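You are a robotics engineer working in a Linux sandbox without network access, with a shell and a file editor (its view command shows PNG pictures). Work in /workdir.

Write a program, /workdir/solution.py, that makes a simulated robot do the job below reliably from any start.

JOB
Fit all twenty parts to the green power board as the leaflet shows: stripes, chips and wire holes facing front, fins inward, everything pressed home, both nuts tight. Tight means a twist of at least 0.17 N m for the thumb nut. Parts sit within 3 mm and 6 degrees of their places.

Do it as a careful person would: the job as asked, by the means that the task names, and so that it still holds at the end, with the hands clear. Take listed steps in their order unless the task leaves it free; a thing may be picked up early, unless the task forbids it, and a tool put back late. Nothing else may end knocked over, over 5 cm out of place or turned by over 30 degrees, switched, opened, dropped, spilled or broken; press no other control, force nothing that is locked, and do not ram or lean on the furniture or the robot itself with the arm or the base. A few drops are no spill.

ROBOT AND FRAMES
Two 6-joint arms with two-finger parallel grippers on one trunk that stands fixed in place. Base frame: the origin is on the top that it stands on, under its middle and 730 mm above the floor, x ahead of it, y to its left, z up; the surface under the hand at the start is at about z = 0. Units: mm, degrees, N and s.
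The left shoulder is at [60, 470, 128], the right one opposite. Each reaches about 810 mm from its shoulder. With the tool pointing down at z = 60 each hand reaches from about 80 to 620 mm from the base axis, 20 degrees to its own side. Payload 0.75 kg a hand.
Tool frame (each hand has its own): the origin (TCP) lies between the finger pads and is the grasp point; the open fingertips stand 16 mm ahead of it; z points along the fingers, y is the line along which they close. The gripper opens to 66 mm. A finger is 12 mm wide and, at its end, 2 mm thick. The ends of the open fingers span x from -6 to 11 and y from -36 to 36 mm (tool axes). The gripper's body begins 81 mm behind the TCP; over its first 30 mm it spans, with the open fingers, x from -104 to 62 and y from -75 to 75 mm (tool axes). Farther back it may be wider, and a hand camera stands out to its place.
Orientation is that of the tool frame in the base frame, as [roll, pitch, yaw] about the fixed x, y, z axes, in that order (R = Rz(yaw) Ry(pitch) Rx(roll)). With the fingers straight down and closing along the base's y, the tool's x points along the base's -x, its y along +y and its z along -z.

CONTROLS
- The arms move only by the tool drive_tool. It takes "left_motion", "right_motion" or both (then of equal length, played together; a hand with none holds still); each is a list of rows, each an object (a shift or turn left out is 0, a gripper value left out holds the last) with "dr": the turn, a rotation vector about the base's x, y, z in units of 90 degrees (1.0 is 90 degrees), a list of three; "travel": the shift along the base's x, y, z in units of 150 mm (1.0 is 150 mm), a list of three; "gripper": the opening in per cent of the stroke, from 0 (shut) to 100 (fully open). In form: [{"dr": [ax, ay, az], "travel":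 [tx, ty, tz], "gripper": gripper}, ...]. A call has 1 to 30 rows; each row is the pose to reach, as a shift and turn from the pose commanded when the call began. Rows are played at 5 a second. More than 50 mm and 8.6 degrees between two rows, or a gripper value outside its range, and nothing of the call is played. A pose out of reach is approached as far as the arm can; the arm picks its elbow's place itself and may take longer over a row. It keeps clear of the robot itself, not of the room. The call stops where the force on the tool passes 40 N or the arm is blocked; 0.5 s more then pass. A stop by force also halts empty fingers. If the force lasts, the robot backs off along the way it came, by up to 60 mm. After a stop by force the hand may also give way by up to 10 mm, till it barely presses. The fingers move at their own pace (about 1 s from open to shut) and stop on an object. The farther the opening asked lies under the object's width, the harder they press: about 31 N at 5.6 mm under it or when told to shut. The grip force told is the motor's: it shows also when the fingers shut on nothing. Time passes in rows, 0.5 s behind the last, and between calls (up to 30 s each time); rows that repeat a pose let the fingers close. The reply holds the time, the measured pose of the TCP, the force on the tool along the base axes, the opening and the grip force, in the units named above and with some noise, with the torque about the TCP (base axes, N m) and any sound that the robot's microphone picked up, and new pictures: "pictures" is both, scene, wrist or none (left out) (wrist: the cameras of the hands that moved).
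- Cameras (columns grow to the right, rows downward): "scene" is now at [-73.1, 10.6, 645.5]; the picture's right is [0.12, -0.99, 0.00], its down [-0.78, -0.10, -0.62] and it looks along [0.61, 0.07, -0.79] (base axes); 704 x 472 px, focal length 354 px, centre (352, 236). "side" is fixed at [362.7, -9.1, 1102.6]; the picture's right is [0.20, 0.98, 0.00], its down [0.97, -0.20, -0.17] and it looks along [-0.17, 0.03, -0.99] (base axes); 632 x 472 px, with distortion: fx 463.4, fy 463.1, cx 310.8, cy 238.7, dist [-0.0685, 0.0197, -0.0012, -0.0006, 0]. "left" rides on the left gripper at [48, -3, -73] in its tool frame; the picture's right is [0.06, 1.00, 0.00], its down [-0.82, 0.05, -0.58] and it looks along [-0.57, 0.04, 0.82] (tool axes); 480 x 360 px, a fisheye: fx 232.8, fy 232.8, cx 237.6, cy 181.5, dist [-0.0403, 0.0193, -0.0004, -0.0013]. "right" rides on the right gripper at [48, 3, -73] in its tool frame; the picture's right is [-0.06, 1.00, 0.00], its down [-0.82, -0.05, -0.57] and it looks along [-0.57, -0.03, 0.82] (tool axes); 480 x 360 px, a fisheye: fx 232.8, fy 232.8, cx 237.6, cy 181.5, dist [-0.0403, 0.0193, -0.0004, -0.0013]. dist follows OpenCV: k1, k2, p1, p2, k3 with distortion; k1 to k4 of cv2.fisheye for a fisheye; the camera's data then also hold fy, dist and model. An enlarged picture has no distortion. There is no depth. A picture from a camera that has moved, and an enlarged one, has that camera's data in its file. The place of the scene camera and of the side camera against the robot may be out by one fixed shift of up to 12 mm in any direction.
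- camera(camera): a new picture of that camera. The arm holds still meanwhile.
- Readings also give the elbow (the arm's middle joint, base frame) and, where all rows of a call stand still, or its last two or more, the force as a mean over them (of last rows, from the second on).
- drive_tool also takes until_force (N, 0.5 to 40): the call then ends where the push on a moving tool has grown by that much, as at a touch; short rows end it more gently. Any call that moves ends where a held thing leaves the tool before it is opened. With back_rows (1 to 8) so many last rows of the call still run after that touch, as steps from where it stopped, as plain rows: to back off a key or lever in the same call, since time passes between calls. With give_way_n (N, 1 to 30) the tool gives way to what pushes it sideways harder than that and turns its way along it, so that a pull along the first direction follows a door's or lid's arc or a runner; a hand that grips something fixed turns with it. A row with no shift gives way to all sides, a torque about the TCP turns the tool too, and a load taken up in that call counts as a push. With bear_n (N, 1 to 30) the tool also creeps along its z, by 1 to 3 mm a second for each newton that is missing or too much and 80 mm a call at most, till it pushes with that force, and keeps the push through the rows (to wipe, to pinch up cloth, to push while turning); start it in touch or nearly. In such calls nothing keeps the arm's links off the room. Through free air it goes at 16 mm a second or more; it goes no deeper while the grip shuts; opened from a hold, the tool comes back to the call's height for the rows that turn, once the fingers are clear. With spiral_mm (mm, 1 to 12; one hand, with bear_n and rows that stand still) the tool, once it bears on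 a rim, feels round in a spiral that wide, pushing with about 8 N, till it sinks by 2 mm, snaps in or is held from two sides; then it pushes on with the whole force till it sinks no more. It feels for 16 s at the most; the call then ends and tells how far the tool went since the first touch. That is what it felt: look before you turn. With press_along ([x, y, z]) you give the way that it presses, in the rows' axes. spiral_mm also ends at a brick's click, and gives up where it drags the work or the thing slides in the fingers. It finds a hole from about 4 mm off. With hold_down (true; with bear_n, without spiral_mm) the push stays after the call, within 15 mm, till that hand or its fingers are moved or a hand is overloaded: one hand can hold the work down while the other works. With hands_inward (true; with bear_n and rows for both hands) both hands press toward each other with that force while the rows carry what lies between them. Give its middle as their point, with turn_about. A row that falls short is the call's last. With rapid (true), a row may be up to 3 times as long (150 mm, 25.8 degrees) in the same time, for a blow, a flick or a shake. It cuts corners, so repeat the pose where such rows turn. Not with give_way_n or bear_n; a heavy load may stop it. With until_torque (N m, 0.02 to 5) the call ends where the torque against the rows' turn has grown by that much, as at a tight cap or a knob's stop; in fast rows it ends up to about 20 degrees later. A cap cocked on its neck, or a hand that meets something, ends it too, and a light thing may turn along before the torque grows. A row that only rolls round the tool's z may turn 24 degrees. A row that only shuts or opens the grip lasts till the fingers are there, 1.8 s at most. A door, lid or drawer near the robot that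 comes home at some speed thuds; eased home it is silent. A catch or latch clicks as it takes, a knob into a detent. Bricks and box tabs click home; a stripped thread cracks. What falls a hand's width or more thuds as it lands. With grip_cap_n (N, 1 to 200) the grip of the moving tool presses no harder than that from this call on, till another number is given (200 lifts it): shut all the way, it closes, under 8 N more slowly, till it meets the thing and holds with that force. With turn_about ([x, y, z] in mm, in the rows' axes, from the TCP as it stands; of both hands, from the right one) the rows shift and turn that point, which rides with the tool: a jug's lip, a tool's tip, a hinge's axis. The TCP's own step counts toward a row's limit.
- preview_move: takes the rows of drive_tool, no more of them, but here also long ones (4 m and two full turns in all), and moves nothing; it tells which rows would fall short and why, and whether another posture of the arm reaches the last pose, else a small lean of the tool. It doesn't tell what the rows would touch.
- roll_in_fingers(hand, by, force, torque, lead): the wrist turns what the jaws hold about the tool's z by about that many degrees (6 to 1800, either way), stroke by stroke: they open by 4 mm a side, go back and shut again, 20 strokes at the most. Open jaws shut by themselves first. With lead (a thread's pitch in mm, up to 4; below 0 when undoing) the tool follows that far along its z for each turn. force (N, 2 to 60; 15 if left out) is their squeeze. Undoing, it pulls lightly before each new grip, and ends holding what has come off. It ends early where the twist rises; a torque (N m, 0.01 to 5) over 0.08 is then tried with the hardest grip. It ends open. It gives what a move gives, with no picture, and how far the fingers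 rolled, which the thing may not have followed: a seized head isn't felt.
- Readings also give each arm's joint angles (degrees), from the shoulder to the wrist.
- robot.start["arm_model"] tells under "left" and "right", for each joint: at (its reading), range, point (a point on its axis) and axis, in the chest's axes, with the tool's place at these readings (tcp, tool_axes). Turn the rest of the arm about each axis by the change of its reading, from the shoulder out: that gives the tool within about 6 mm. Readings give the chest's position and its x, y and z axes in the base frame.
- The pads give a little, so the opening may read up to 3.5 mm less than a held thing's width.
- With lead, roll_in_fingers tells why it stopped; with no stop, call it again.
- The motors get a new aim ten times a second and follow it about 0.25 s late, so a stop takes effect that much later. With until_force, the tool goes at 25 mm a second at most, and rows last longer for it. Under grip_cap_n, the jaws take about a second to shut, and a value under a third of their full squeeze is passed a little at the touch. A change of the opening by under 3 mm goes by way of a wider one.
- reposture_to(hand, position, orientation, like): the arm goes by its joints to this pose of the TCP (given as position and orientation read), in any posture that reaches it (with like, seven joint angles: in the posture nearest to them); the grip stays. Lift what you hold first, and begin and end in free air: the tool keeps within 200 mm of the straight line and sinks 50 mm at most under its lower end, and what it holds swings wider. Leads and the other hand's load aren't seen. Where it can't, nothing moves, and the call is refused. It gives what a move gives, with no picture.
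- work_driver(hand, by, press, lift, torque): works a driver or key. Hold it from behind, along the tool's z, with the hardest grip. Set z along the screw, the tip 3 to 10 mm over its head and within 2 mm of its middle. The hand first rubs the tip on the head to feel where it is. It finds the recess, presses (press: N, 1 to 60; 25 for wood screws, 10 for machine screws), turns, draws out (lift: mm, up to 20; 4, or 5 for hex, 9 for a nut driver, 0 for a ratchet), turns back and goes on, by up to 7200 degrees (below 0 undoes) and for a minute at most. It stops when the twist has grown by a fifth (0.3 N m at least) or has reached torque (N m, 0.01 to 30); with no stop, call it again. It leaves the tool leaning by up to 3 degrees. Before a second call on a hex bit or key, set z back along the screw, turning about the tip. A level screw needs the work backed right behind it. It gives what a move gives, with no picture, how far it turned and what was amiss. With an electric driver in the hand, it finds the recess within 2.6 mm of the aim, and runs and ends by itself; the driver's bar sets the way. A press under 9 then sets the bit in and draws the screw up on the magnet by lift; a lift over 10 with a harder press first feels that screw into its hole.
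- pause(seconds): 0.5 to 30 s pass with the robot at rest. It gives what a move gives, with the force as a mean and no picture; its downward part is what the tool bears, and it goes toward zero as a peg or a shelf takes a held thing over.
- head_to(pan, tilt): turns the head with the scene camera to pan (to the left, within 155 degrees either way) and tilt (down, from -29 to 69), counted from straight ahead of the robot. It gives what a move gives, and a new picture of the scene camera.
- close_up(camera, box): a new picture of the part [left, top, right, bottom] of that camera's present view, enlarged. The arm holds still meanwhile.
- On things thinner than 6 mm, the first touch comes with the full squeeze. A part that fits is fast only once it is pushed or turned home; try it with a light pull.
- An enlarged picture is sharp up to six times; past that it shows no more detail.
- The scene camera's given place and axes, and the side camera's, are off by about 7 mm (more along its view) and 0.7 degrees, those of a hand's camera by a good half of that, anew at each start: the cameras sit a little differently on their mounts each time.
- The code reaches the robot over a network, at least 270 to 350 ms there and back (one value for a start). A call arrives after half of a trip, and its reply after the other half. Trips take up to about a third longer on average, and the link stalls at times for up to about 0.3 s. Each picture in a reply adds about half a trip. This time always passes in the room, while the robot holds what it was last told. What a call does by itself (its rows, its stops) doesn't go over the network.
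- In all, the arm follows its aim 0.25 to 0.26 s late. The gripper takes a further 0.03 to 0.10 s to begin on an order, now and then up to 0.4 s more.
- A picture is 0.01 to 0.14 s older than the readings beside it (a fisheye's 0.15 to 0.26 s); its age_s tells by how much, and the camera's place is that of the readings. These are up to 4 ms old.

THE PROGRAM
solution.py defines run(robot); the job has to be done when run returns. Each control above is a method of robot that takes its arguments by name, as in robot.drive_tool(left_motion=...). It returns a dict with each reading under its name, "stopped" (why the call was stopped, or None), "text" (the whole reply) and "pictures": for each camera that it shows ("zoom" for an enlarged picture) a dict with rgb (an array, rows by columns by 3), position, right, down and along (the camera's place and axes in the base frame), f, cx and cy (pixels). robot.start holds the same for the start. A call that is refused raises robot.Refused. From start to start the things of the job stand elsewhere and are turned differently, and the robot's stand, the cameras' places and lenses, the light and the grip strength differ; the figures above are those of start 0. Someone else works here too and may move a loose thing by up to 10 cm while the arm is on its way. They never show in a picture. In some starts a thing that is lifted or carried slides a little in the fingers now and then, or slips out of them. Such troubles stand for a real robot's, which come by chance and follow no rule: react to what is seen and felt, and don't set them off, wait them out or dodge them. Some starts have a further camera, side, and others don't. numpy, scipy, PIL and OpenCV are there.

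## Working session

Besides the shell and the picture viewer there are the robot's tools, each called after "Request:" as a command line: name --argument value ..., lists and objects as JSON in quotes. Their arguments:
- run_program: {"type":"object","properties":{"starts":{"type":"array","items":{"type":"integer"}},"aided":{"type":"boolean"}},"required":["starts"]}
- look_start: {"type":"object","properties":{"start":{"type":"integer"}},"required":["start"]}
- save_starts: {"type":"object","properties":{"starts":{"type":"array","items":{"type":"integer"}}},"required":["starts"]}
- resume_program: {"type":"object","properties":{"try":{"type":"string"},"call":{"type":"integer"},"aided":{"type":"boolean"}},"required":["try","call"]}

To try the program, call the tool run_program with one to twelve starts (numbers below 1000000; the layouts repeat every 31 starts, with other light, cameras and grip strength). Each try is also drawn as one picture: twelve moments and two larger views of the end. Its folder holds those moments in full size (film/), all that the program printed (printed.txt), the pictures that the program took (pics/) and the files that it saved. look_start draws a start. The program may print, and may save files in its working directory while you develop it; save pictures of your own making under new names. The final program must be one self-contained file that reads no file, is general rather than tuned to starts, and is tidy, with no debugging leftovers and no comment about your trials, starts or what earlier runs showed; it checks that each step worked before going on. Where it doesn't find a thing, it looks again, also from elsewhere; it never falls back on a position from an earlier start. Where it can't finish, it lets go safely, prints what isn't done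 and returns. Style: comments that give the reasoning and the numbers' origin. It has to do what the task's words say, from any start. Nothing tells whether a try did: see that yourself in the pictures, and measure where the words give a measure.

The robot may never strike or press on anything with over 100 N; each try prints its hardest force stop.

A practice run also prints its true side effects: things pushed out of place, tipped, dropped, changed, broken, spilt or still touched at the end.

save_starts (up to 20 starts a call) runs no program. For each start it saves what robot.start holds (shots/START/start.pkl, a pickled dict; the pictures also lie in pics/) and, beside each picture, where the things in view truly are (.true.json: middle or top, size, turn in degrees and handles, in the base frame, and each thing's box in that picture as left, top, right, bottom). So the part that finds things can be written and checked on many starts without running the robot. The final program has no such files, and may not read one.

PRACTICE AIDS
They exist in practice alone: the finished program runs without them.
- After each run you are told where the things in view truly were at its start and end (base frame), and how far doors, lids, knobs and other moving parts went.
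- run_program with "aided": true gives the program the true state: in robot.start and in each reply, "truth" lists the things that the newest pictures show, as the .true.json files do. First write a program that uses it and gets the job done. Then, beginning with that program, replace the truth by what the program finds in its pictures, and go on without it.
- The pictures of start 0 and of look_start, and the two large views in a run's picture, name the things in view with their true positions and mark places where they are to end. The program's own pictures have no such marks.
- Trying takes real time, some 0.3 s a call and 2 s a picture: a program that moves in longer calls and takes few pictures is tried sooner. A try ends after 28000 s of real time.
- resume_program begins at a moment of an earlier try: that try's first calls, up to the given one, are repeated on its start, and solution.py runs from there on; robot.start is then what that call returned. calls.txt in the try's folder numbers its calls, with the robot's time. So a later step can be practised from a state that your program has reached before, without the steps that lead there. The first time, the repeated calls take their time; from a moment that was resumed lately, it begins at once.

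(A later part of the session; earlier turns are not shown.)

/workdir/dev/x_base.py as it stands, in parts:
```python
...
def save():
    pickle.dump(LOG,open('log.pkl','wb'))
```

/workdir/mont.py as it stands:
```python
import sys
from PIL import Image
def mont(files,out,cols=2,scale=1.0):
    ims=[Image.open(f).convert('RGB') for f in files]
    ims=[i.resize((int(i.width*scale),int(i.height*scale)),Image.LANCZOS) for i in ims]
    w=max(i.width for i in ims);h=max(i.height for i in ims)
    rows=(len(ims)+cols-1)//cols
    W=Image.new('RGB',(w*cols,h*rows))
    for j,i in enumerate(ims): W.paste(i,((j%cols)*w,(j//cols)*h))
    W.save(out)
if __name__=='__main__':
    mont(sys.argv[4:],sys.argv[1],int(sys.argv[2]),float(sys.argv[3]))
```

```bash
cd /workdir; d=$(ls -d runs/* | tail -1); ls $d $d/pics; cut -c1-420 $d/printed.txt
```

```text
runs/005_start1:
calls.txt
film
film.png
log.pkl
pics
printed.txt
solution.py

runs/005_start1/pics:
000_left.json
000_left.png
000_right.json
000_right.png
000_scene.json
000_scene.png
000_side.json
000_side.png
001_scene.json
001_scene.png
006_right.json
006_right.png
007_zoom.json
007_zoom.png
008_zoom.json
008_zoom.png
012_right.json
012_right.png
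013_zoom.json
013_zoom.png
014_zoom.json
014_zoom.png
015_zoom.json
015_zoom.png
134_right.json
134_right.png
136_right.json
136_right.png
2  4.5 [379.1, -201.2, 203.8] [-179.7, 0.2, 180.0] F [-6.5, -5.5, -3.6] T [0.17, -0.08, -0.01] o 66.0 0.1 None
3  6.7 [378.7, -35.0, 197.9] [-179.1, 0.0, -180.0] F [-3.6, -5.3, -1.5] T [0.16, -0.07, 0.02] o 66.0 0.1 None
4  7.8 [379.3, -33.7, 199.2] [-179.5, 0.3, 179.9] F [-3.0, -4.8, -1.1] T [0.2, -0.1, 0.06] o 66.0 0.1 None
1.32 times; it has an f, cx and cy of its own {'position': array([332.1, -30.3, 272.3]), 'right': array([ 0.0608,  0.9981, -0.0066]), 'down': array([ 0.8137, -0.0458,  0.5796]), 'along': array([ 0.5782, -0.0406, -0.8149]), 'f': 307.5, 'cx': 233.4, 'cy': 423.5, 'age_s': 0.232, 'rgb': (480, 480, 3)}
0.48 times; it has an f, cx and cy of its own {'position': array([332. , -30.1, 272.4]), 'right': array([ 0.061 ,  0.9981, -0.0066]), 'down': array([ 0.8136, -0.0459,  0.5796]), 'along': array([ 0.5782, -0.0408, -0.8149]), 'f': 111.9, 'cx': 239.8, 'cy': 239.8, 'age_s': 0.214, 'rgb': (480, 480, 3)}
8  11.2 [372.3, -15.4, 183.1] [179.9, 0.8, 179.9] F [-0.2, -1.2, 1.7] T [-0.04, 0.03, -0.02] o 66.0 0.1 None
9  12.3 [365.8, -6.4, 162.4] [-178.9, 0.0, -179.9] F [-3.1, -5.3, -0.4] T [-0.16, 0.11, 0.03] o 66.0 0.0 None
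1.32 times; it has an f, cx and cy of its own {'position': array([318.6,  -2.2, 236.3]), 'right': array([ 0.0589,  0.9982, -0.0128]), 'down': array([ 0.8152, -0.0408,  0.5776]), 'along': array([ 0.5761, -0.0445, -0.8161]), 'f': 307.5, 'cx': 233.4, 'cy': 423.5, 'age_s': 0.231, 'rgb': (480, 480, 3)}
4.47 times; it has an f, cx and cy of its own {'position': array([318.6,  -2.1, 236.3]), 'right': array([ 0.0589,  0.9982, -0.0125]), 'down': array([ 0.8151, -0.0409,  0.5778]), 'along': array([ 0.5762, -0.0442, -0.816 ]), 'f': 1041.6, 'cx': -287.1, 'cy': 409.1, 'age_s': 0.206, 'rgb': (480, 480, 3)}
real 19.64649724960327
14 0 1 16.1 [366.5, -4.8, 149.8] [-178.3, -0.4, -179.9] F [3.7, 6.9, 1.6] T [-0.14, 0.13, 0.01] o 66.0 0.0 None
15 0 1 17.4 [366.6, -5.0, 149.9] [-178.3, -0.4, -179.9] F [-1.9, -3.4, -3.8] T [0.09, -0.05, -0.03] o 66.0 0.1 None
16 0 1 18.6 [368.0, -4.8, 157.5] [-179.1, 0.1, -180.0] F [-3.8, -5.5, -2.1] T [0.21, -0.11, -0.01] o 66.0 0.0 None
17 0 1 20.0 [368.1, -4.9, 157.7] [-179.1, 0.1, -180.0] F [-3.4, -4.0, -1.3] T [0.15, -0.1, -0.04] o 66.0 0.1 None
18 0 1 21.4 [369.3, -6.0, 161.0] [-179.4, 0.3, -180.0] F [-3.8, -4.8, -0.7] T [0.18, -0.13, -0.02] o 66.0 0.1 None
19 0 1 22.6 [369.5, -5.9, 162.2] [-179.5, 0.4, 180.0] F [-4.7, -4.3, -1.3] T [0.2, -0.13, -0.01] o 66.0 0.0 None
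20 0 1 24.1 [369.6, -6.0, 161.8] [-179.4, 0.3, -180.0] F [-3.6, -4.0, -0.4] T [0.16, -0.11, -0.02] o 66.0 0.0 None
21 0 1 25.4 [370.6, -6.9, 161.9] [-179.4, 0.3, -180.0] F [-1.0, 0.8, 2.5] T [-0.18, 0.12, 0.0] o 66.0 0.1 None
22 0 -1 26.7 [370.4, -6.9, 152.3] [-178.7, -0.2, -180.0] F [2.0, 4.9, 1.3] T [-0.17, 0.12, -0.02] o 66.0 0.0 None
23 0 -1 28.0 [370.5, -7.1, 140.9] [-177.7, -0.8, 180.0] F [7.1, 11.7, 0.7] T [-0.19, 0.08, -0.02] o 66.0 0.1 None
24 0 -1 29.4 [370.5, -7.1, 146.0] [-178.2, -0.5, 180.0] F [-1.7, -3.3, -4.0] T [0.2, -0.12, -0.02] o 66.0 0.0 None
25 0 -1 30.7 [370.4, -7.1, 141.5] [-177.8, -0.8, -180.0] F [7.7, 10.9, 1.8] T [-0.18, 0.14, -0.03] o 66.0 0.1 None
26 0 -1 31.9 [369.4, -7.4, 140.7] [-177.6, -0.8, -180.0] F [8.5, 11.2, 2.7] T [-0.21, 0.11, 0.02] o 66.0 0.0 None
27 0 -1 33.3 [368.5, -7.5, 140.5] [-177.7, -0.8, -180.0] F [9.1, 13.2, 3.1] T [-0.17, 0.11, 0.06] o 66.0 0.1 None
28 0 -1 34.5 [367.9, -7.1, 150.1] [-178.5, -0.3, 180.0] F [-3.2, -5.8, -4.5] T [0.15, -0.1, 0.0] o 66.0 0.1 None
29 0 -1 35.8 [366.5, -6.8, 141.1] [-177.7, -0.8, -180.0] F [8.8, 13.5, 2.1] T [-0.11, 0.13, 0.02] o 66.0 0.1 None
30 0 -1 37.1 [365.7, -7.0, 141.8] [-177.7, -0.8, -180.0] F [8.7, 12.8, 3.2] T [-0.19, 0.12, 0.0] o 66.0 0.1 None
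31 0 -1 38.5 [364.8, -6.9, 141.8] [-177.7, -0.8, -180.0] F [9.0, 14.0, 3.3] T [-0.18, 0.16, 0.06] o 66.0 0.1 None
32 0 -1 39.8 [363.6, -7.5, 140.6] [-177.6, -0.8, 180.0] F [9.4, 14.6, 3.1] T [-0.13, 0.11, 0.0] o 66.0 0.1 None
33 0 -1 41.0 [361.5, -7.0, 141.7] [-177.7, -0.8, -180.0] F [9.9, 14.3, 3.5] T [-0.18, 0.11, -0.02] o 66.0 0.0 None
34 0 -1 42.5 [361.4, -7.0, 141.9] [-177.7, -0.8, -180.0] F [8.8, 14.5, 2.4] T [-0.15, 0.09, -0.01] o 66.0 0.0 None
35 0 -1 43.9 [360.0, -6.6, 141.3] [-177.7, -0.7, 179.9] F [10.1, 15.7, 3.4] T [-0.17, 0.09, 0.06] o 66.0 0.1 None
36 0 -1 45.2 [359.3, -6.8, 141.6] [-177.7, -0.7, 179.9] F [10.2, 14.5, 3.2] T [-0.16, 0.09, 0.01] o 66.0 0.0 None
37 0 -1 46.5 [358.4, -7.4, 141.2] [-177.6, -0.8, 179.9] F [9.6, 14.6, 4.5] T [-0.19, 0.07, 0.04] o 66.0 0.0 None
38 0 1 47.8 [358.2, -7.4, 141.5] [-177.7, -0.8, 179.9] F [9.3, 14.0, 2.5] T [-0.14, 0.12, 0.03] o 66.0 0.1 None
39 0 1 49.1 [358.2, -6.9, 145.6] [-178.1, -0.5, 180.0] F [-3.8, -5.0, -3.8] T [0.18, -0.11, 0.0] o 66.0 0.0 None
40 0 1 50.4 [358.2, -7.0, 147.1] [-178.2, -0.4, 180.0] F [-2.8, -4.2, -3.1] T [0.16, -0.07, -0.02] o 66.0 0.1 None
41 0 1 51.6 [358.7, -6.3, 151.1] [-178.6, -0.2, 179.9] F [-4.8, -7.3, -4.1] T [0.19, -0.1, -0.02] o 66.0 0.0 None
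42 0 1 53.0 [360.2, -6.7, 156.0] [-179.0, 0.1, 179.9] F [-7.9, -9.5, -4.3] T [0.16, -0.12, -0.03] o 66.0 0.1 None
43 0 1 54.3 [360.2, -6.4, 160.0] [-179.3, 0.3, 179.9] F [-8.1, -11.6, -4.4] T [0.19, -0.12, -0.03] o 66.0 0.0 None
44 0 1 55.6 [361.4, -5.7, 161.2] [-179.5, 0.4, 179.9] F [-7.4, -12.3, -4.9] T [0.14, -0.09, -0.01] o 66.0 0.1 None
45 0 1 56.8 [362.7, -6.0, 161.8] [-179.5, 0.4, 179.9] F [-7.4, -11.7, -4.6] T [0.21, -0.12, -0.02] o 66.0 0.1 None
46 1 1 58.2 [363.2, -5.7, 161.0] [-179.4, 0.4, 179.9] F [-7.7, -12.6, -4.1] T [0.15, -0.09, -0.02] o 66.0 0.0 None
47 1 1 59.5 [363.4, -5.0, 161.2] [-179.5, 0.4, 179.9] F [-6.7, -11.7, -3.3] T [0.17, -0.14, 0.02] o 66.0 0.0 None
48 1 1 60.9 [363.5, -5.0, 161.5] [-179.5, 0.4, 179.9] F [-6.7, -11.3, -4.1] T [0.18, -0.12, 0.01] o 66.0 0.0 None
49 1 1 62.1 [364.0, -4.3, 161.9] [-179.5, 0.4, 179.9] F [-5.7, -9.0, -3.0] T [0.15, -0.11, 0.0] o 66.0 0.1 None
50 1 1 63.4 [364.7, -3.5, 161.1] [-179.5, 0.3, 179.9] F [-4.4, -9.0, -3.1] T [0.17, -0.1, -0.01] o 66.0 0.1 None
51 1 1 64.7 [364.6, -3.4, 161.1] [-179.5, 0.4, 179.9] F [-3.8, -8.2, -2.0] T [0.13, -0.11, 0.02] o 66.0 0.0 None
52 1 1 66.1 [364.9, -2.4, 161.4] [-179.6, 0.4, 179.9] F [-3.0, -5.1, -0.7] T [0.14, -0.11, 0.03] o 66.0 0.1 None
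53 1 1 67.5 [364.5, -1.9, 160.7] [-179.5, 0.4, 180.0] F [-2.9, -5.1, 0.0] T [0.17, -0.1, 0.02] o 66.0 0.1 None
54 1 -1 68.8 [364.4, -1.8, 160.7] [-179.6, 0.4, 180.0] F [-1.8, -4.1, -0.8] T [0.15, -0.1, 0.02] o 66.0 0.0 None
55 1 -1 70.1 [364.6, -1.4, 161.2] [-179.7, 0.5, -180.0] F [0.4, 0.7, 1.5] T [0.08, -0.01, 0.01] o 66.0 0.1 None
56 1 -1 71.4 [364.5, -1.5, 160.9] [-179.6, 0.4, -180.0] F [-0.6, -1.1, 0.7] T [0.14, -0.12, 0.01] o 66.0 0.0 None
57 1 -1 72.7 [363.8, -2.9, 156.2] [-178.8, -0.1, 180.0] F [-2.2, -2.1, -0.2] T [-0.03, 0.04, -0.04] o 66.0 0.1 None
58 1 -1 74.0 [364.2, -2.8, 140.3] [-177.7, -0.8, 180.0] F [6.8, 11.2, 1.2] T [-0.16, 0.11, -0.03] o 66.0 0.0 None
59 1 -1 75.3 [364.1, -3.7, 140.8] [-177.6, -0.8, 179.9] F [7.3, 12.1, 0.9] T [-0.19, 0.13, -0.05] o 66.0 0.1 None
60 1 -1 76.6 [363.6, -5.0, 141.7] [-177.7, -0.8, 179.9] F [8.2, 14.1, 3.1] T [-0.14, 0.11, -0.01] o 66.0 0.0 None
61 1 -1 78.0 [363.6, -5.2, 141.7] [-177.7, -0.8, 179.9] F [7.3, 12.5, 3.2] T [-0.16, 0.12, -0.02] o 66.0 0.2 None
62 1 -1 79.3 [362.8, -6.6, 141.4] [-177.7, -0.8, 179.9] F [9.4, 14.8, 2.3] T [-0.15, 0.09, 0.02] o 66.0 0.0 None
63 1 -1 80.6 [362.8, -6.7, 141.6] [-177.7, -0.8, 179.9] F [9.0, 13.3, 3.7] T [-0.17, 0.12, -0.04] o 66.0 0.0 None
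64 1 -1 81.9 [362.6, -7.5, 141.7] [-177.7, -0.8, 179.9] F [8.2, 15.4, 3.5] T [-0.16, 0.09, -0.01] o 66.0 0.0 None
65 1 -1 83.2 [362.9, -9.1, 142.2] [-177.8, -0.7, 180.0] F [9.0, 13.8, 3.7] T [-0.15, 0.1, 0.02] o 66.0 0.0 None
66 1 -1 84.5 [362.6, -10.0, 142.3] [-177.7, -0.8, 180.0] F [10.1, 15.8, 3.6] T [-0.19, 0.14, 0.01] o 66.0 0.0 None
67 1 -1 85.7 [362.4, -10.9, 141.8] [-177.7, -0.8, 180.0] F [10.0, 15.5, 3.8] T [-0.16, 0.08, -0.01] o 66.0 0.0 None
68 1 -1 87.2 [363.3, -12.7, 141.5] [-177.7, -0.8, 180.0] F [10.0, 16.2, 3.5] T [-0.17, 0.09, -0.02] o 66.0 0.1 None
69 1 -1 88.5 [362.9, -13.3, 141.9] [-177.7, -0.8, 180.0] F [9.7, 15.5, 3.9] T [-0.18, 0.09, 0.0] o 66.0 0.0 None
70 1 1 89.8 [363.2, -13.0, 143.7] [-178.0, -0.6, -180.0] F [-2.7, -4.2, -4.8] T [0.16, -0.14, 0.0] o 66.0 0.0 None
71 1 1 91.1 [363.5, -13.1, 144.6] [-178.0, -0.6, -180.0] F [-3.8, -4.1, -4.1] T [0.17, -0.13, -0.03] o 66.0 0.0 None
72 1 1 92.5 [363.9, -12.1, 154.8] [-178.9, 0.0, -180.0] F [-6.7, -9.8, -4.8] T [0.18, -0.13, -0.02] o 66.0 0.2 None
73 1 1 93.7 [364.0, -12.0, 155.0] [-178.9, 0.0, -180.0] F [-0.5, -0.9, -0.5] T [0.0, 0.02, 0.03] o 66.0 0.1 None
74 1 1 95.0 [364.4, -11.7, 161.5] [-179.5, 0.4, -180.0] F [-8.6, -13.4, -4.2] T [0.19, -0.1, 0.0] o 66.0 0.0 None
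75 1 1 96.3 [364.8, -11.1, 162.0] [-179.5, 0.4, -180.0] F [-8.0, -13.4, -4.7] T [0.15, -0.11, -0.03] o 66.0 0.1 None
76 1 1 97.7 [365.0, -10.6, 162.4] [-179.5, 0.4, -180.0] F [-7.9, -13.6, -5.1] T [0.16, -0.11, 0.01] o 66.0 0.0 None
77 1 1 98.9 [365.4, -9.5, 162.1] [-179.5, 0.4, -180.0] F [-8.6, -12.8, -4.9] T [0.17, -0.1, 0.0] o 66.0 0.0 None
78 2 1 100.2 [365.0, -9.0, 163.4] [-179.5, 0.4, -180.0] F [-6.9, -12.8, -4.4] T [0.13, -0.13, 0.0] o 66.0 0.1 None
79 2 1 101.5 [364.9, -8.9, 163.7] [-179.5, 0.4, -180.0] F [-7.4, -11.0, -4.1] T [0.19, -0.15, 0.01] o 66.0 0.0 None
80 2 1 102.8 [365.3, -8.1, 166.0] [-179.5, 0.4, -180.0] F [-7.4, -11.9, -2.9] T [0.14, -0.12, 0.03] o 66.0 0.0 None
81 2 1 104.1 [365.1, -8.3, 165.2] [-179.4, 0.3, -180.0] F [2.1, 3.3, 2.7] T [-0.15, 0.1, 0.05] o 66.0 0.0 None
82 2 1 105.4 [364.7, -8.4, 162.4] [-179.1, 0.1, -179.9] F [-4.2, -6.4, -2.7] T [0.18, -0.1, 0.02] o 66.0 0.0 None
83 2 1 106.7 [364.7, -8.3, 168.1] [-179.5, 0.4, -180.0] F [-6.0, -11.1, -4.2] T [0.18, -0.12, -0.02] o 66.0 0.0 None
84 2 1 108.1 [364.7, -8.2, 168.1] [-179.5, 0.4, -179.9] F [-0.4, -0.4, -0.1] T [-0.05, 0.03, 0.03] o 66.0 0.0 None
85 2 1 109.5 [364.8, -8.0, 170.3] [-179.5, 0.4, -180.0] F [-6.0, -8.2, -1.6] T [0.16, -0.11, 0.03] o 66.0 0.0 None
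86 2 -1 110.8 [365.1, -7.5, 169.7] [-179.5, 0.4, -180.0] F [-4.3, -6.5, -2.1] T [0.19, -0.08, 0.02] o 66.0 0.0 None
87 2 -1 112.1 [365.1, -7.1, 147.4] [-177.7, -0.8, -179.9] F [8.0, 11.8, 2.1] T [-0.19, 0.14, 0.0] o 66.0 0.1 None
88 2 -1 113.4 [365.2, -7.2, 146.4] [-177.7, -0.8, -180.0] F [8.1, 11.7, 2.2] T [-0.2, 0.09, 0.01] o 66.0 0.1 None
89 2 -1 114.8 [365.4, -6.3, 159.6] [-178.9, 0.0, 180.0] F [-0.8, -2.1, -0.8] T [0.06, -0.05, 0.04] o 66.0 0.1 None
90 2 -1 116.2 [365.1, -6.6, 144.1] [-177.6, -0.8, -179.9] F [8.6, 12.5, 2.1] T [-0.14, 0.11, 0.0] o 66.0 0.1 None
91 2 -1 117.4 [365.0, -6.5, 143.6] [-177.7, -0.8, -180.0] F [5.3, 6.7, 0.3] T [-0.03, 0.05, 0.02] o 66.0 0.1 None
92 2 -1 118.8 [365.1, -6.3, 142.3] [-177.7, -0.8, -180.0] F [7.4, 13.4, 2.8] T [-0.17, 0.12, 0.04] o 66.0 0.1 None
93 2 -1 120.1 [364.7, -6.3, 140.9] [-177.6, -0.8, 180.0] F [8.6, 14.4, 3.2] T [-0.16, 0.14, 0.01] o 66.0 0.0 None
94 2 -1 121.5 [364.9, -6.6, 140.3] [-177.7, -0.8, 180.0] F [8.4, 13.4, 2.5] T [-0.17, 0.12, 0.0] o 66.0 0.1 None
95 2 -1 122.8 [364.9, -6.7, 140.0] [-177.7, -0.8, -179.9] F [10.1, 14.6, 3.7] T [-0.15, 0.11, 0.04] o 66.0 0.1 None
96 2 -1 124.0 [364.7, -6.7, 139.0] [-177.7, -0.8, -179.9] F [8.9, 14.8, 3.2] T [-0.19, 0.14, 0.01] o 66.0 0.2 None
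97 2 -1 125.3 [364.8, -6.5, 138.7] [-177.7, -0.8, -179.9] F [9.9, 15.6, 3.3] T [-0.17, 0.12, 0.01] o 66.0 0.1 None
98 2 -1 126.6 [364.8, -6.5, 139.0] [-177.8, -0.8, -179.9] F [3.5, 6.4, 0.0] T [-0.05, 0.01, -0.03] o 66.0 0.0 None
99 2 -1 127.9 [364.3, -6.9, 135.9] [-177.7, -0.8, -179.9] F [10.8, 15.5, 2.4] T [-0.17, 0.08, 0.03] o 66.0 0.0 None
100 2 -1 129.2 [364.2, -7.0, 136.1] [-177.7, -0.8, -179.9] F [4.9, 7.1, -0.5] T [-0.04, 0.05, 0.01] o 66.0 0.0 None
101 2 -1 130.5 [364.3, -6.9, 134.0] [-177.7, -0.8, -179.9] F [10.8, 14.6, 2.9] T [-0.17, 0.1, 0.02] o 66.0 0.1 None
102 2 1 131.9 [364.2, -6.9, 134.4] [-177.7, -0.8, -179.9] F [-0.9, 0.8, -3.3] T [0.12, -0.11, 0.02] o 66.0 0.0 None
103 2 1 133.2 [364.2, -6.9, 135.2] [-177.7, -0.8, -179.9] F [-2.3, -2.1, -4.4] T [0.16, -0.12, 0.01] o 66.0 0.0 None
104 2 1 134.6 [364.3, -7.1, 137.6] [-177.8, -0.7, -179.9] F [-1.9, -3.2, -4.6] T [0.2, -0.09, 0.0] o 66.0 0.1 None
105 2 1 135.9 [364.4, -7.1, 141.8] [-178.1, -0.5, -179.9] F [-3.6, -4.0, -3.7] T [0.19, -0.13, 0.03] o 66.0 0.1 None
106 2 1 137.3 [364.2, -7.0, 142.4] [-178.1, -0.5, -179.9] F [-0.3, -0.4, -2.8] T [0.18, -0.12, 0.02] o 66.0 0.1 None
107 2 1 138.6 [364.3, -7.3, 146.9] [-178.3, -0.4, -179.9] F [-3.9, -5.4, -5.3] T [0.19, -0.11, 0.01] o 66.0 0.0 None
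108 2 1 139.9 [364.1, -7.5, 151.0] [-178.6, -0.2, -179.9] F [-5.0, -7.9, -4.6] T [0.16, -0.1, 0.0] o 66.0 0.1 None
109 2 1 141.4 [364.3, -7.1, 160.8] [-179.3, 0.3, -180.0] F [1.6, 2.9, 3.3] T [-0.13, 0.06, 0.03] o 66.0 0.1 None
real 135.60833144187927
110  144.2 [364.5, -7.1, 158.9] [-179.2, 0.2, -180.0] F [-4.1, -7.5, -3.2] T [0.11, -0.04, 0.0] o 19.4 0.0 None
111  146.7 [364.0, -7.1, 158.1] [-179.2, 0.0, -179.9] F [-6.1, -9.0, -3.7] T [0.12, -0.14, -0.02] o 0.0 23.7 None
time_s: 146.7
left_position: [288.1, 387.3, 273.3]
left_orientation: [180.0, -0.5, -180.0]
left_force: [0.5, -0.3, 0.7]
left_mean force: [-0.08, -0.08, 0.06]
left_ft_torque: [-0.07, 0.03, 0.02]
left_opening: 66.0
left_gripper_force: 0.0
left_joint angles: [19.8, -21.1, 0.0, 102.7, 0.2, 98.9, 19.8]
left_elbow: [11.1, 488.2, 429.0]
right_position: [364.0, -7.1, 158.1]
right_orientation: [-179.2, 0.0, -179.9]
right_force: [-6.1, -9.0, -3.7]
right_mean force: [-2.27, -3.22, -1.41]
right_ft_torque: [0.12, -0.14, -0.02]
right_opening: 0.0
right_gripper_force: 23.7
right_joint angles: [56.9, 49.9, 0.0, 24.3, -0.4, 106.6, 56.6]
right_elbow: [206.1, -246.0, 276.1]
right joints allow a turn about the tool's z of: [110.0, -230.0]
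chest position: [-0.1, -0.0, 127.9]
chest axes: [[1.0, 0.0, 0.0], [0.0, 1.0, 0.0], [0.0, 0.0, 1.0]]
head pan, tilt: [8.0, 52.0]
```

```bash
cd /workdir; P=runs/005_start1/pics; python3 mont.py tmp/a.png 3 1 $P/012_right.png $P/013_zoom.png $P/014_zoom.png $P/008_zoom.png $P/134_right.png $P/136_right.png; cat $P/013_zoom.json
```

```text
{"position": [318.6, -2.2, 236.3], "right": [0.0589, 0.9982, -0.0128], "down": [0.8152, -0.0408, 0.5776], "along": [0.5761, -0.0445, -0.8161], "f": 307.5, "cx": 233.4, "cy": 423.5, "age_s": 0.231}
```

View /workdir/tmp/a.png

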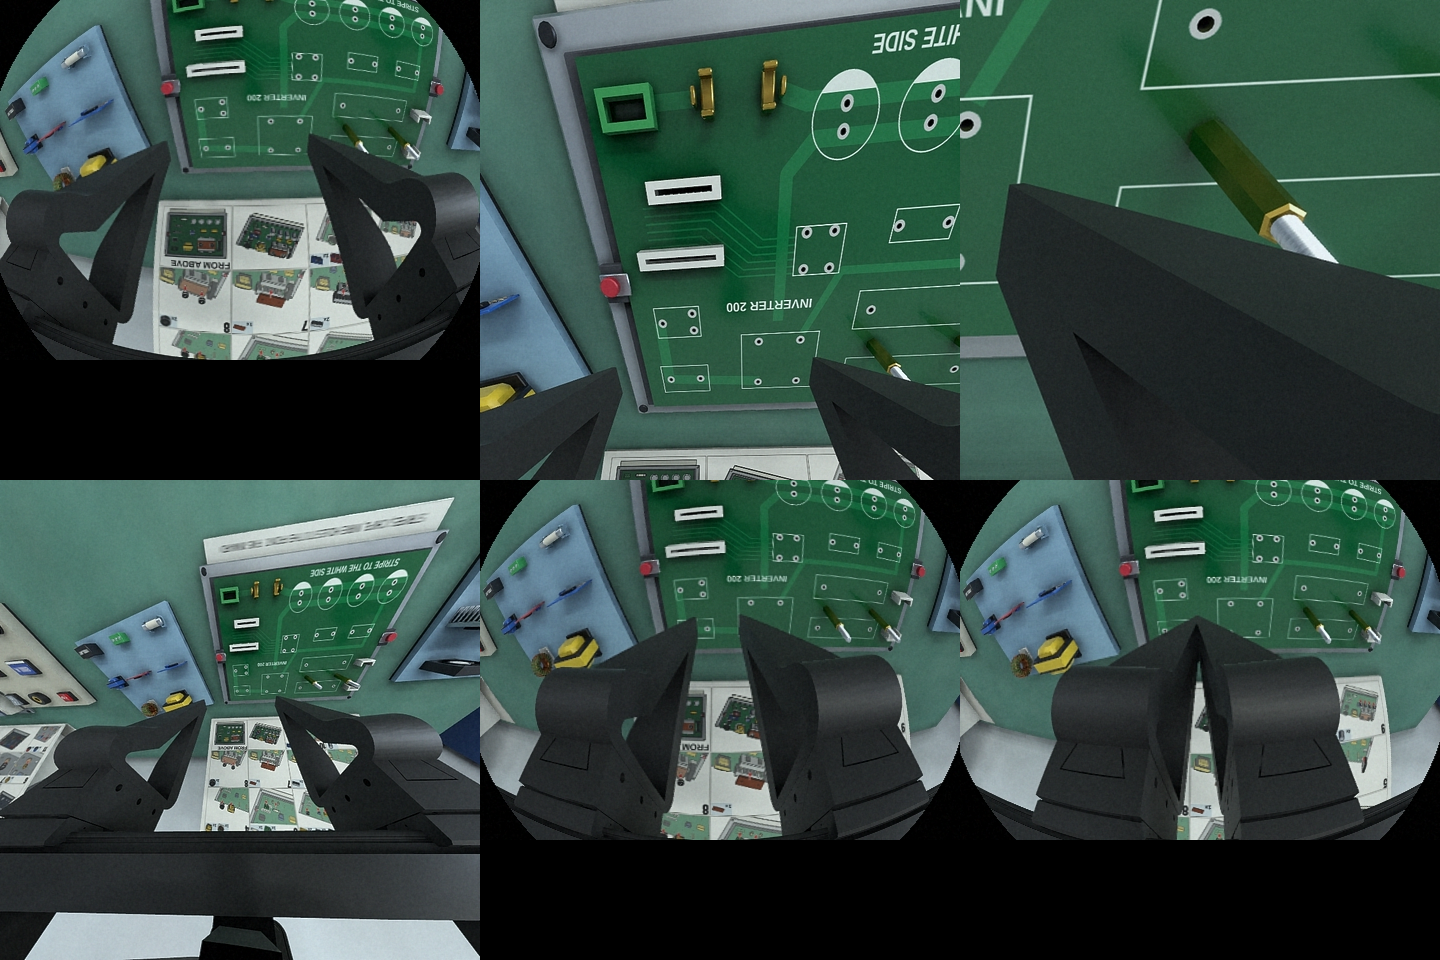

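View /workdir/runs/005_start1/pics/015_zoom.png

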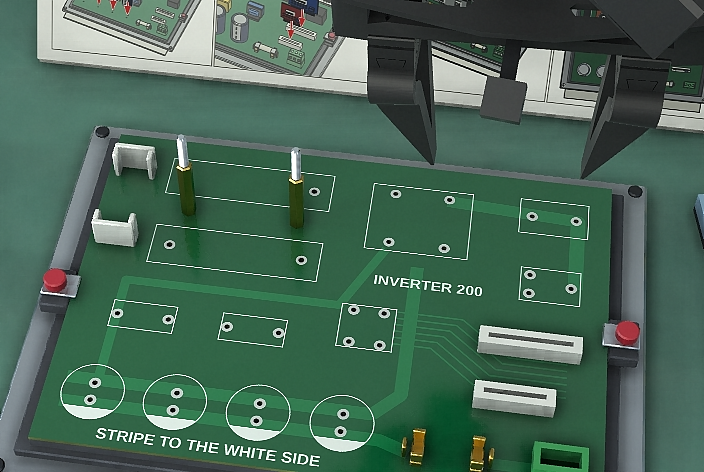

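```bash
cd /workdir; cat > dev/vis0.py <<'EOF'
import numpy as np, json, cv2
from PIL import Image
from scipy.spatial.transform import Rotation as Rot
from scipy.optimize import least_squares
def load(path):
    path=path.replace('.png','')
    c=json.load(open(path+'.json')); c['rgb']=np.array(Image.open(path+'.png').convert('RGB'))
    c['R']=np.array([c['right'],c['down'],c['along']]).T
    u,_,vt=np.linalg.svd(c['R']); c['R']=u@vt
    c['p']=np.array(c['position'],float)
    return c
def proj(c,X,R=None,p=None):
    R=c['R'] if R is None else R; p=c['p'] if p is None else p
    q=(np.asarray(X,float)-p)@R
    x=q[...,0]/q[...,2];y=q[...,1]/q[...,2]
    if c.get('model')=='fisheye':
        r=np.hypot(q[...,0],q[...,1])+1e-12; th=np.arctan2(r,q[...,2]); k=c['dist']
        td=th*(1+k[0]*th**2+k[1]*th**4+k[2]*th**6+k[3]*th**8)
        x=q[...,0]/r*td;y=q[...,1]/r*td
    elif c.get('model')=='radial':
        k1,k2,p1,p2,k3=c['dist']; r2=x*x+y*y; s=1+k1*r2+k2*r2*r2+k3*r2**3
        x,y=x*s+2*p1*x*y+p2*(r2+2*x*x),y*s+p1*(r2+2*y*y)+2*p2*x*y
    return np.stack([c['f']*x+c['cx'],c.get('fy',c['f'])*y+c['cy']],-1)
def back(c,uv,z,R=None,p=None):
    R=c['R'] if R is None else R; p=c['p'] if p is None else p
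    uv=np.asarray(uv,float)
    d=np.stack([(uv[...,0]-c['cx'])/c['f'],(uv[...,1]-c['cy'])/c['f'],np.ones(uv.shape[:-1])],-1)@R.T
    return p+d*((z-p[2])/d[...,2])[...,None]
def ortho(c,x0,x1,y0,y1,z,res,R=None,p=None):
    xs=np.arange(x1,x0,-res);ys=np.arange(y1,y0,-res)
    X,Y=np.meshgrid(xs,ys,indexing='ij')
    uv=proj(c,np.stack([X,Y,np.full_like(X,z)],-1),R,p).astype(np.float32)-0.5
    return cv2.remap(c['rgb'],uv[...,0],uv[...,1],cv2.INTER_CUBIC)
def pads(c):
    g=c['rgb'].astype(np.float32).min(2)
    m=(g>0.5*np.percentile(g,99.5)).astype(np.uint8)
    cs,h=cv2.findContours(m,cv2.RETR_CCOMP,cv2.CHAIN_APPROX_NONE)
    out=[]
    for k,cc in enumerate(cs):
        if h[0][k][3]>=0 and len(cc)>=8:
            par=cs[h[0][k][3]]
            a=cv2.contourArea(cc);A=cv2.contourArea(par)
            if 2<A/max(a,1)<9:
                M=cv2.moments(cc);u,v=M['m10']/M['m00'],M['m01']/M['m00']
                r=np.sqrt(a/np.pi)*1.45
                yy,xx=np.mgrid[:g.shape[0],:g.shape[1]]
                for _ in range(3):
                    w=(np.hypot(xx-u,yy-v)<r); top=np.percentile(g[w],75)
                    W=w*np.clip(top*.8-g,0,None); u,v=(W*xx).sum()/W.sum(),(W*yy).sum()/W.sum()
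                if g[int(round(v)),int(round(u))]<.4*top: out.append((u+.5,v+.5,np.sqrt(a/np.pi),np.sqrt(A/np.pi)))
    return np.array(out)
EOF
cat > tmp/t1.py <<'EOF'
import sys; sys.path.insert(0,'dev')
from vis0 import *
np.set_printoptions(precision=2,suppress=True,linewidth=150)
out=None
for n in (8,9,10,11):
    c=load(f'runs/004_start1/pics/{n:03d}_zoom')
    P=pads(c); W=back(c,P[:,:2],22)
    print(n,c['f'],c['cx'],c['cy']); print(np.c_[W[:,:2],P[:,2:]])
    o=ortho(c,260,520,-100,240,22,.25)
    out=o if out is None else np.where(out.sum(2,keepdims=True)>20,out,o)
Image.fromarray(out).save('tmp/a.png')
EOF
python3 tmp/t1.py
```

```text
8 2166.6 605.9 -262.9
[[283.45 140.88   4.57   8.61]
 [293.29  98.88   4.69   8.44]
 [283.58 182.91   4.51   8.41]
 [293.44 140.86   4.67   8.51]
 [293.56 182.92   4.51   8.36]
 [384.03  91.9    4.65   7.28]
 [384.26 163.88   4.6    7.08]
 [402.75  46.95   3.95   6.89]
 [431.85  91.91   4.37   6.73]]
9 2166.6 98.1 -292.8
[[293.15  56.92   4.65   8.46]
 [323.92 -26.97  16.28  40.05]
 [358.81 -33.37  18.28  44.54]
 [336.17  96.41   4.32   9.3 ]
 [379.54 -29.84   4.17   7.63]
 [376.84  -3.54   4.35   6.17]
 [376.81   1.16   4.22   6.12]
 [385.41 -51.73   4.18   7.62]
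 [377.83  13.37   3.5    6.17]
 [378.05  29.88   3.52   6.23]
 [391.46 -29.85   4.05   7.48]
 [384.01  91.93   4.58   7.31]
 [402.64  17.03   3.95   7.24]
 [402.76  46.96   3.95   7.16]
 [431.14 -52.73   3.95   7.06]
 [431.28 -28.8    3.85   7.04]
 [436.49  17.06   3.83   6.86]
 [436.6   46.98   3.81   6.83]
 [431.8   91.93   4.39   6.82]]Traceback (most recent call last):
  File "/workdir/tmp/t1.py", line 6, in <module>
    c=load(f'runs/004_start1/pics/{n:03d}_zoom')
  File "/workdir/dev/vis0.py", line 7, in load
    c=json.load(open(path+'.json')); c['rgb']=np.array(Image.open(path+'.png').convert('RGB'))
                ~~~~^^^^^^^^^^^^^^
FileNotFoundError: [Errno 2] No such file or directory: 'runs/004_start1/pics/010_zoom.json'
```

View /workdir/tmp/a.png

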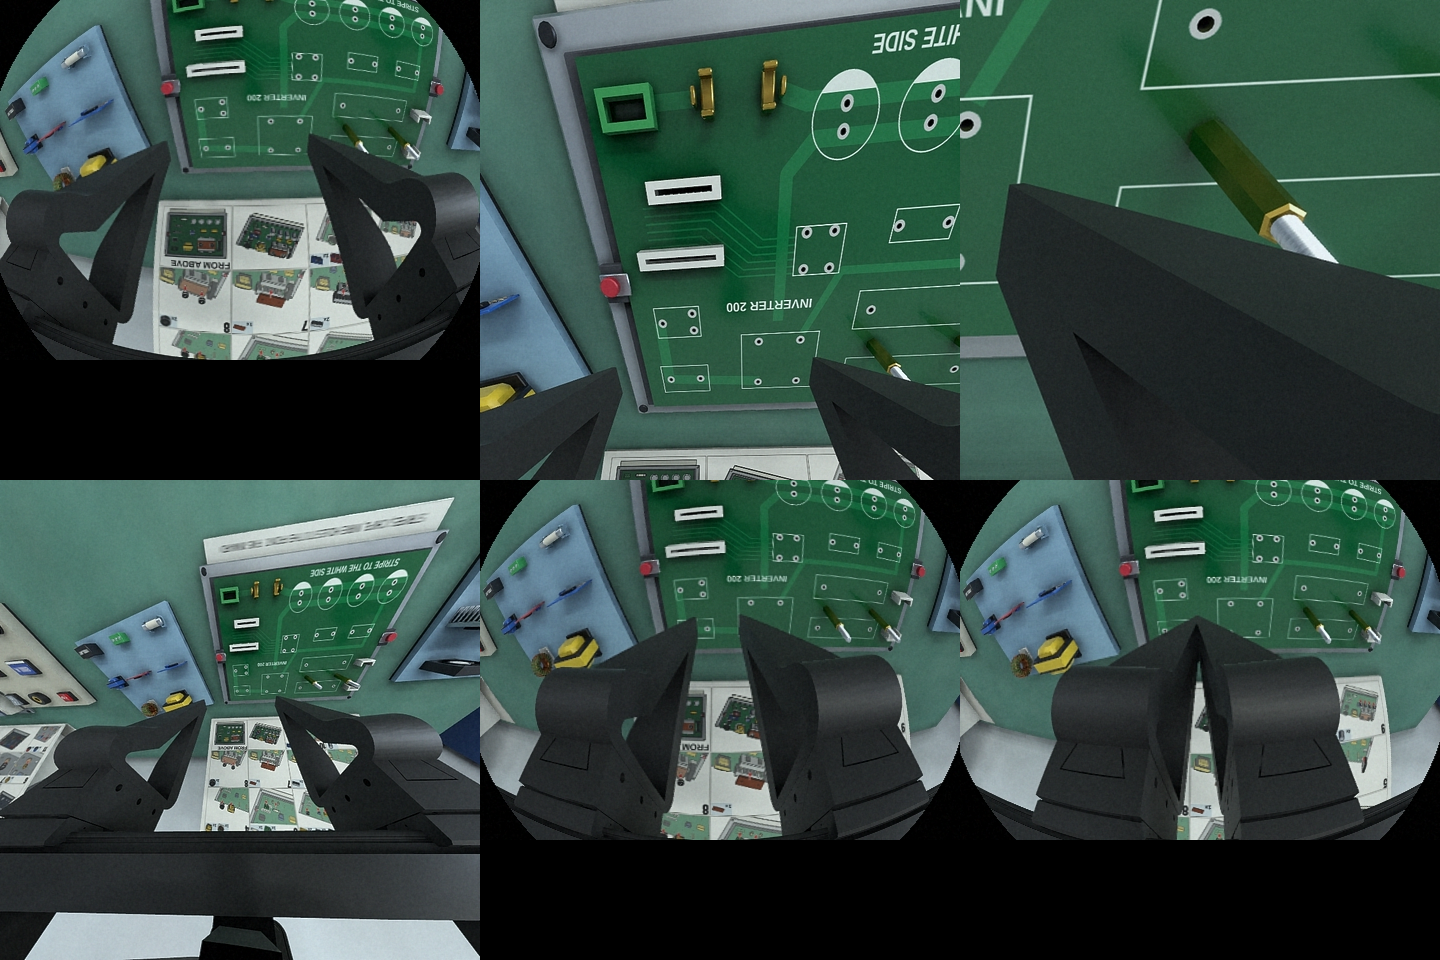

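```bash
cd /workdir; ls runs/004_start1/pics/*zoom.png | xargs -n1 basename | tr '\n' ' '; cat > tmp/t1.py <<'EOF'
import sys; sys.path.insert(0,'dev')
from vis0 import *
np.set_printoptions(precision=2,suppress=True,linewidth=150)
out=None
for n in (8,9,11,12):
    c=load(f'runs/004_start1/pics/{n:03d}_zoom')
    o=ortho(c,240,500,-100,240,22,.25)
    out=o if out is None else np.where(out.sum(2,keepdims=True)>20,out,o)
for x in range(240,500,20):
    v=int((500-x)*4); cv2.line(out,(0,v),(12,v),(255,255,0)); cv2.putText(out,str(x),(14,v+4),0,.45,(255,255,0))
for y in range(-100,240,20):
    u=int((240-y)*4); cv2.line(out,(u,0),(u,12),(255,255,0)); cv2.putText(out,str(y),(u-10,26),0,.45,(255,255,0))
Image.fromarray(out).save('tmp/a.png')
EOF
python3 tmp/t1.py
```

```text
002_zoom.png 003_zoom.png 004_zoom.png 005_zoom.png 006_zoom.png 007_zoom.png 008_zoom.png 009_zoom.png 011_zoom.png 012_zoom.png 013_zoom.png 014_zoom.png 015_zoom.png 016_zoom.png 017_zoom.png 018_zoom.png 020_zoom.png 
```

View /workdir/tmp/a.png

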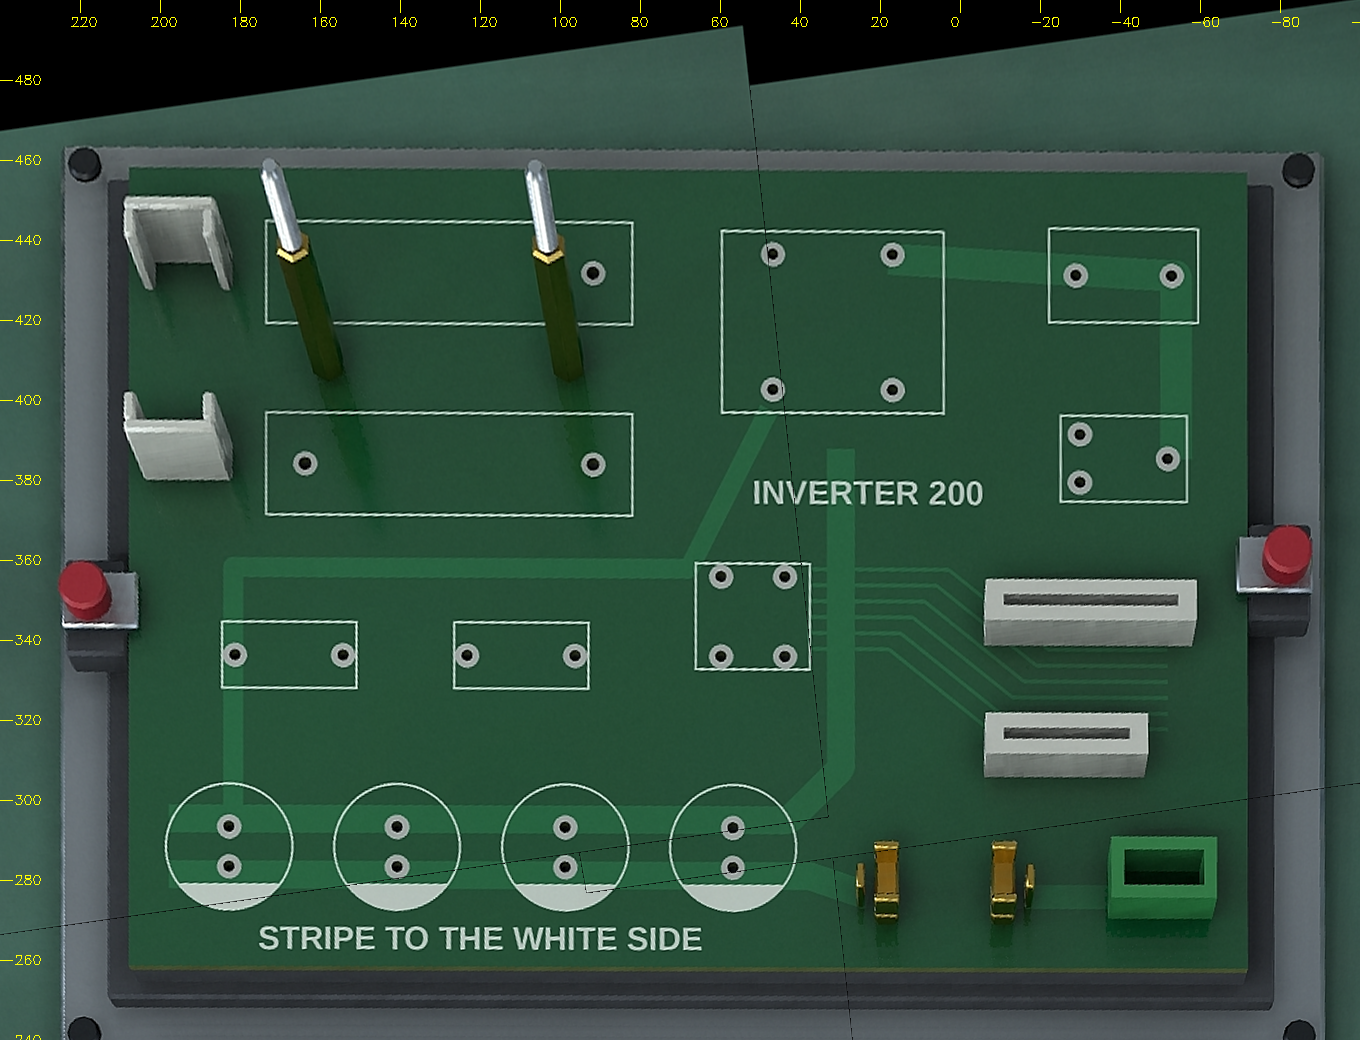

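```bash
cd /workdir; cat > tmp/t2.py <<'EOF'
import json,numpy as np,glob
for s in range(12):
    T={}
    for f in glob.glob(f'shots/{s}/pics/*.true.json'):
        for t in json.load(open(f))['things']: T[(t['name'],tuple(t['centre']))]=t
    L=[t for t in T.values() if t['centre'][1]>0];R=[t for t in T.values() if t['centre'][1]<0]
    out=[]
    for G,ref in ((L,'clamp bar'),(R,'large transformer')):
        r=[t for t in G if t['name']==ref][0]; a=np.radians(r['yaw']+90); 
        M=np.array([[np.cos(a),np.sin(a)],[-np.sin(a),np.cos(a)]])
        o=f"{s} {ref[:5]} {r['centre'][:2]} {r['yaw']+90}: "
        for t in sorted(G,key=lambda t:(t['name'],(M@t['centre'][:2])[1])):
            if t is r: continue
            d=M@(np.array(t['centre'][:2])-r['centre'][:2]); o+=f"{t['name'][:5]}({d[0]:.0f},{d[1]:.0f},{(t['yaw']-r['yaw']+180)%360-180:.0f}) "
        print(o)
EOF
python3 tmp/t2.py | sort -k2,2 -s; cat shots/2/pics/000_right.true.json | head -c 1500
```

```text
0 clamp [393.0, 416.0] 13.0: cooli(-1,-121,90) film (-130,-23,0) film (-129,45,0) strip(-192,-144,0) strip(-192,-81,-180) strip(-191,-17,90) strip(-190,47,0) thumb(-131,-148,0) thumb(-130,-88,0) trans(-70,-115,0) trans(-69,16,0) 
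1 clamp [401.0, 470.0] 1.0: cooli(-1,-121,90) film (-130,-24,0) film (-130,45,0) strip(-192,-145,0) strip(-191,-82,-180) strip(-191,-18,90) strip(-191,46,0) thumb(-131,-149,0) thumb(-131,-89,0) trans(-70,-116,0) trans(-70,15,0) 
2 clamp [409.0, 395.0] -5.0: cooli(1,-121,90) film (-129,-24,0) film (-129,45,0) strip(-191,-145,0) strip(-191,-82,-180) strip(-190,-19,90) strip(-191,46,0) thumb(-130,-149,0) thumb(-130,-89,0) trans(-69,-115,0) trans(-69,15,0) 
3 clamp [431.0, 477.0] 0.0: cooli(-1,-121,90) film (-130,-24,0) film (-130,45,0) strip(-192,-145,0) strip(-192,-81,-180) strip(-191,-17,90) strip(-191,46,0) thumb(-131,-149,0) thumb(-130,-89,0) trans(-70,-115,0) trans(-69,16,0) 
4 clamp [400.0, 403.0] -4.0: cooli(-1,-120,90) film (-130,-23,0) film (-130,46,0) strip(-192,-144,0) strip(-192,-80,-180) strip(-191,-16,90) strip(-191,48,0) thumb(-131,-147,0) thumb(-130,-87,0) trans(-70,-114,0) trans(-69,16,0) 
5 clamp [413.0, 428.0] -6.0: cooli(1,-121,90) film (-129,-25,0) film (-129,44,0) strip(-190,-147,0) strip(-190,-82,-180) strip(-191,-19,90) strip(-191,44,0) thumb(-129,-149,0) thumb(-129,-89,0) trans(-68,-116,0) trans(-69,16,0) 
6 clamp [396.0, 404.0] 1.0: cooli(-0,-121,90) film (-129,-25,0) film (-129,44,0) strip(-192,-146,0) strip(-191,-82,-180) strip(-191,-18,90) strip(-190,45,0) thumb(-130,-149,0) thumb(-130,-89,0) trans(-69,-116,0) trans(-69,15,0) 
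7 clamp [401.0, 407.0] -2.0: cooli(0,-121,90) film (-129,-25,0) film (-130,45,0) strip(-191,-145,0) strip(-191,-82,-180) strip(-190,-18,90) strip(-191,45,0) thumb(-130,-149,0) thumb(-130,-89,0) trans(-69,-115,0) trans(-69,16,0) 
8 clamp [423.0, 411.0] 7.0: cooli(-1,-121,90) film (-130,-23,0) film (-129,45,0) strip(-191,-145,0) strip(-191,-80,-180) strip(-190,-17,90) strip(-191,47,0) thumb(-130,-148,0) thumb(-130,-88,0) trans(-70,-115,0) trans(-69,16,0) 
9 clamp [388.0, 396.0] 6.0: cooli(0,-121,90) film (-130,-25,0) film (-130,44,0) strip(-190,-146,0) strip(-191,-83,-180) strip(-191,-19,90) strip(-191,44,0) thumb(-129,-149,0) thumb(-130,-90,0) trans(-69,-115,0) trans(-70,15,0) 
10 clamp [475.0, 454.0] -4.0: cooli(-1,-121,90) film (-131,-25,0) film (-130,44,0) strip(-191,-146,0) strip(-192,-83,-180) strip(-191,-18,90) strip(-192,45,0) thumb(-130,-149,0) thumb(-130,-89,0) trans(-70,-116,0) trans(-69,15,0) 
11 clamp [392.0, 421.0] 0.0: cooli(0,-121,90) film (-130,-25,0) film (-130,44,0) strip(-191,-146,0) strip(-191,-82,-180) strip(-191,-19,90) strip(-191,45,0) thumb(-130,-149,0) thumb(-130,-89,0) trans(-69,-116,0) trans(-69,15,0) 
0 large [357.0, -269.0] -15.0: relay(-145,-116,0) ring (-1,-88,90) small(-79,-120,0) 
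1 large [451.0, -199.0] 11.0: relay(-144,-117,0) ring (-1,-87,90) small(-78,-120,0) 
2 large [332.0, -285.0] -10.0: relay(-145,-117,0) ring (-1,-88,90) small(-79,-121,0) 
3 large [459.0, -242.0] -11.0: relay(-145,-116,0) ring (-0,-88,90) small(-79,-120,0) 
4 large [392.0, -245.0] 3.0: relay(-144,-117,0) ring (-1,-88,90) small(-78,-120,0) 
5 large [470.0, -242.0] -4.0: relay(-145,-116,0) ring (-1,-88,90) small(-79,-120,0) 
6 large [405.0, -308.0] -18.0: relay(-144,-117,0) ring (0,-88,90) small(-78,-120,0) 
7 large [374.0, -266.0] -4.0: relay(-143,-117,0) ring (1,-87,90) small(-77,-121,0) 
8 large [412.0, -281.0] 15.0: relay(-145,-115,0) ring (-1,-88,90) small(-79,-120,0) 
9 large [368.0, -322.0] -37.0: relay(-144,-118,0) ring (0,-89,90) small(-78,-121,0) 
10 large [319.0, -227.0] -9.0: relay(-143,-118,0) ring (-0,-88,90) small(-78,-121,0) 
11 large [336.0, -319.0] -25.0: relay(-143,-117,0) ring (1,-88,90) small(-77,-121,0) 
{"time_s": 0.0, "things": [{"name": "transistor heat sink", "centre": [342.0, 416.0, 32.0], "size": [90.0, 29.0, 48.0], "yaw": -95.0, "tilt": 0, "foot_top_z": [8.0, 56.0]}, {"name": "transistor heat sink", "centre": [330.0, 286.0, 32.0], "size": [90.0, 29.0, 48.0], "yaw": -95.0, "tilt": 0, "foot_top_z": [8.0, 56.0]}, {"name": "cooling fan", "centre": [399.0, 274.0, 39.0], "size": [15.0, 50.0, 50.0], "yaw": -5.0, "tilt": 0, "foot_top_z": [14.0, 64.0]}, {"name": "clamp bar", "centre": [409.0, 395.0, 19.0], "size": [92.0, 40.0, 9.0], "yaw": -95.0, "tilt": 0, "foot_top_z": [14.0, 23.0]}, {"name": "film capacitor", "centre": [284.0, 451.0, 24.0], "size": [32.0, 15.0, 31.0], "yaw": -95.0, "tilt": 0, "foot_top_z": [8.0, 39.0]}, {"name": "film capacitor", "centre": [278.0, 382.0, 24.0], "size": [32.0, 15.0, 31.0], "yaw": -95.0, "tilt": 0, "foot_top_z": [8.0, 39.0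]}, {"name": "large transformer", "centre": [332.0, -285.0, 33.0], "size": [54.0, 44.0, 50.0], "yaw": -100.0, "tilt": 0, "foot_top_z": [8.0, 58.0], "box": [358, 2, 436, 69]}, {"name": "small transformer", "centre": [233.0, -390.0, 24.0], "size": [27.0, 25.0, 31.0], "yaw": -100.0, "tilt": 0, "foot_top_z": [8.0, 39.0], "box": [282, -67, 326, -37]}, {"name": "ring choke", "centre": [316.0, -372.0, 31.0], "size": [36.0, 22.0, 45.0], "yaw": -10.0, "tilt": 0, "foot_top_z": [8.0, 53.0], "box": [305, -9, 351, 34]}, {"name": "relay", "centre": [169.0, -375.0, 22.0], "size": [30.0, 20.0, 28.0], "yaw": -100.0, "tilt": 0, "foot_top_z": [
```

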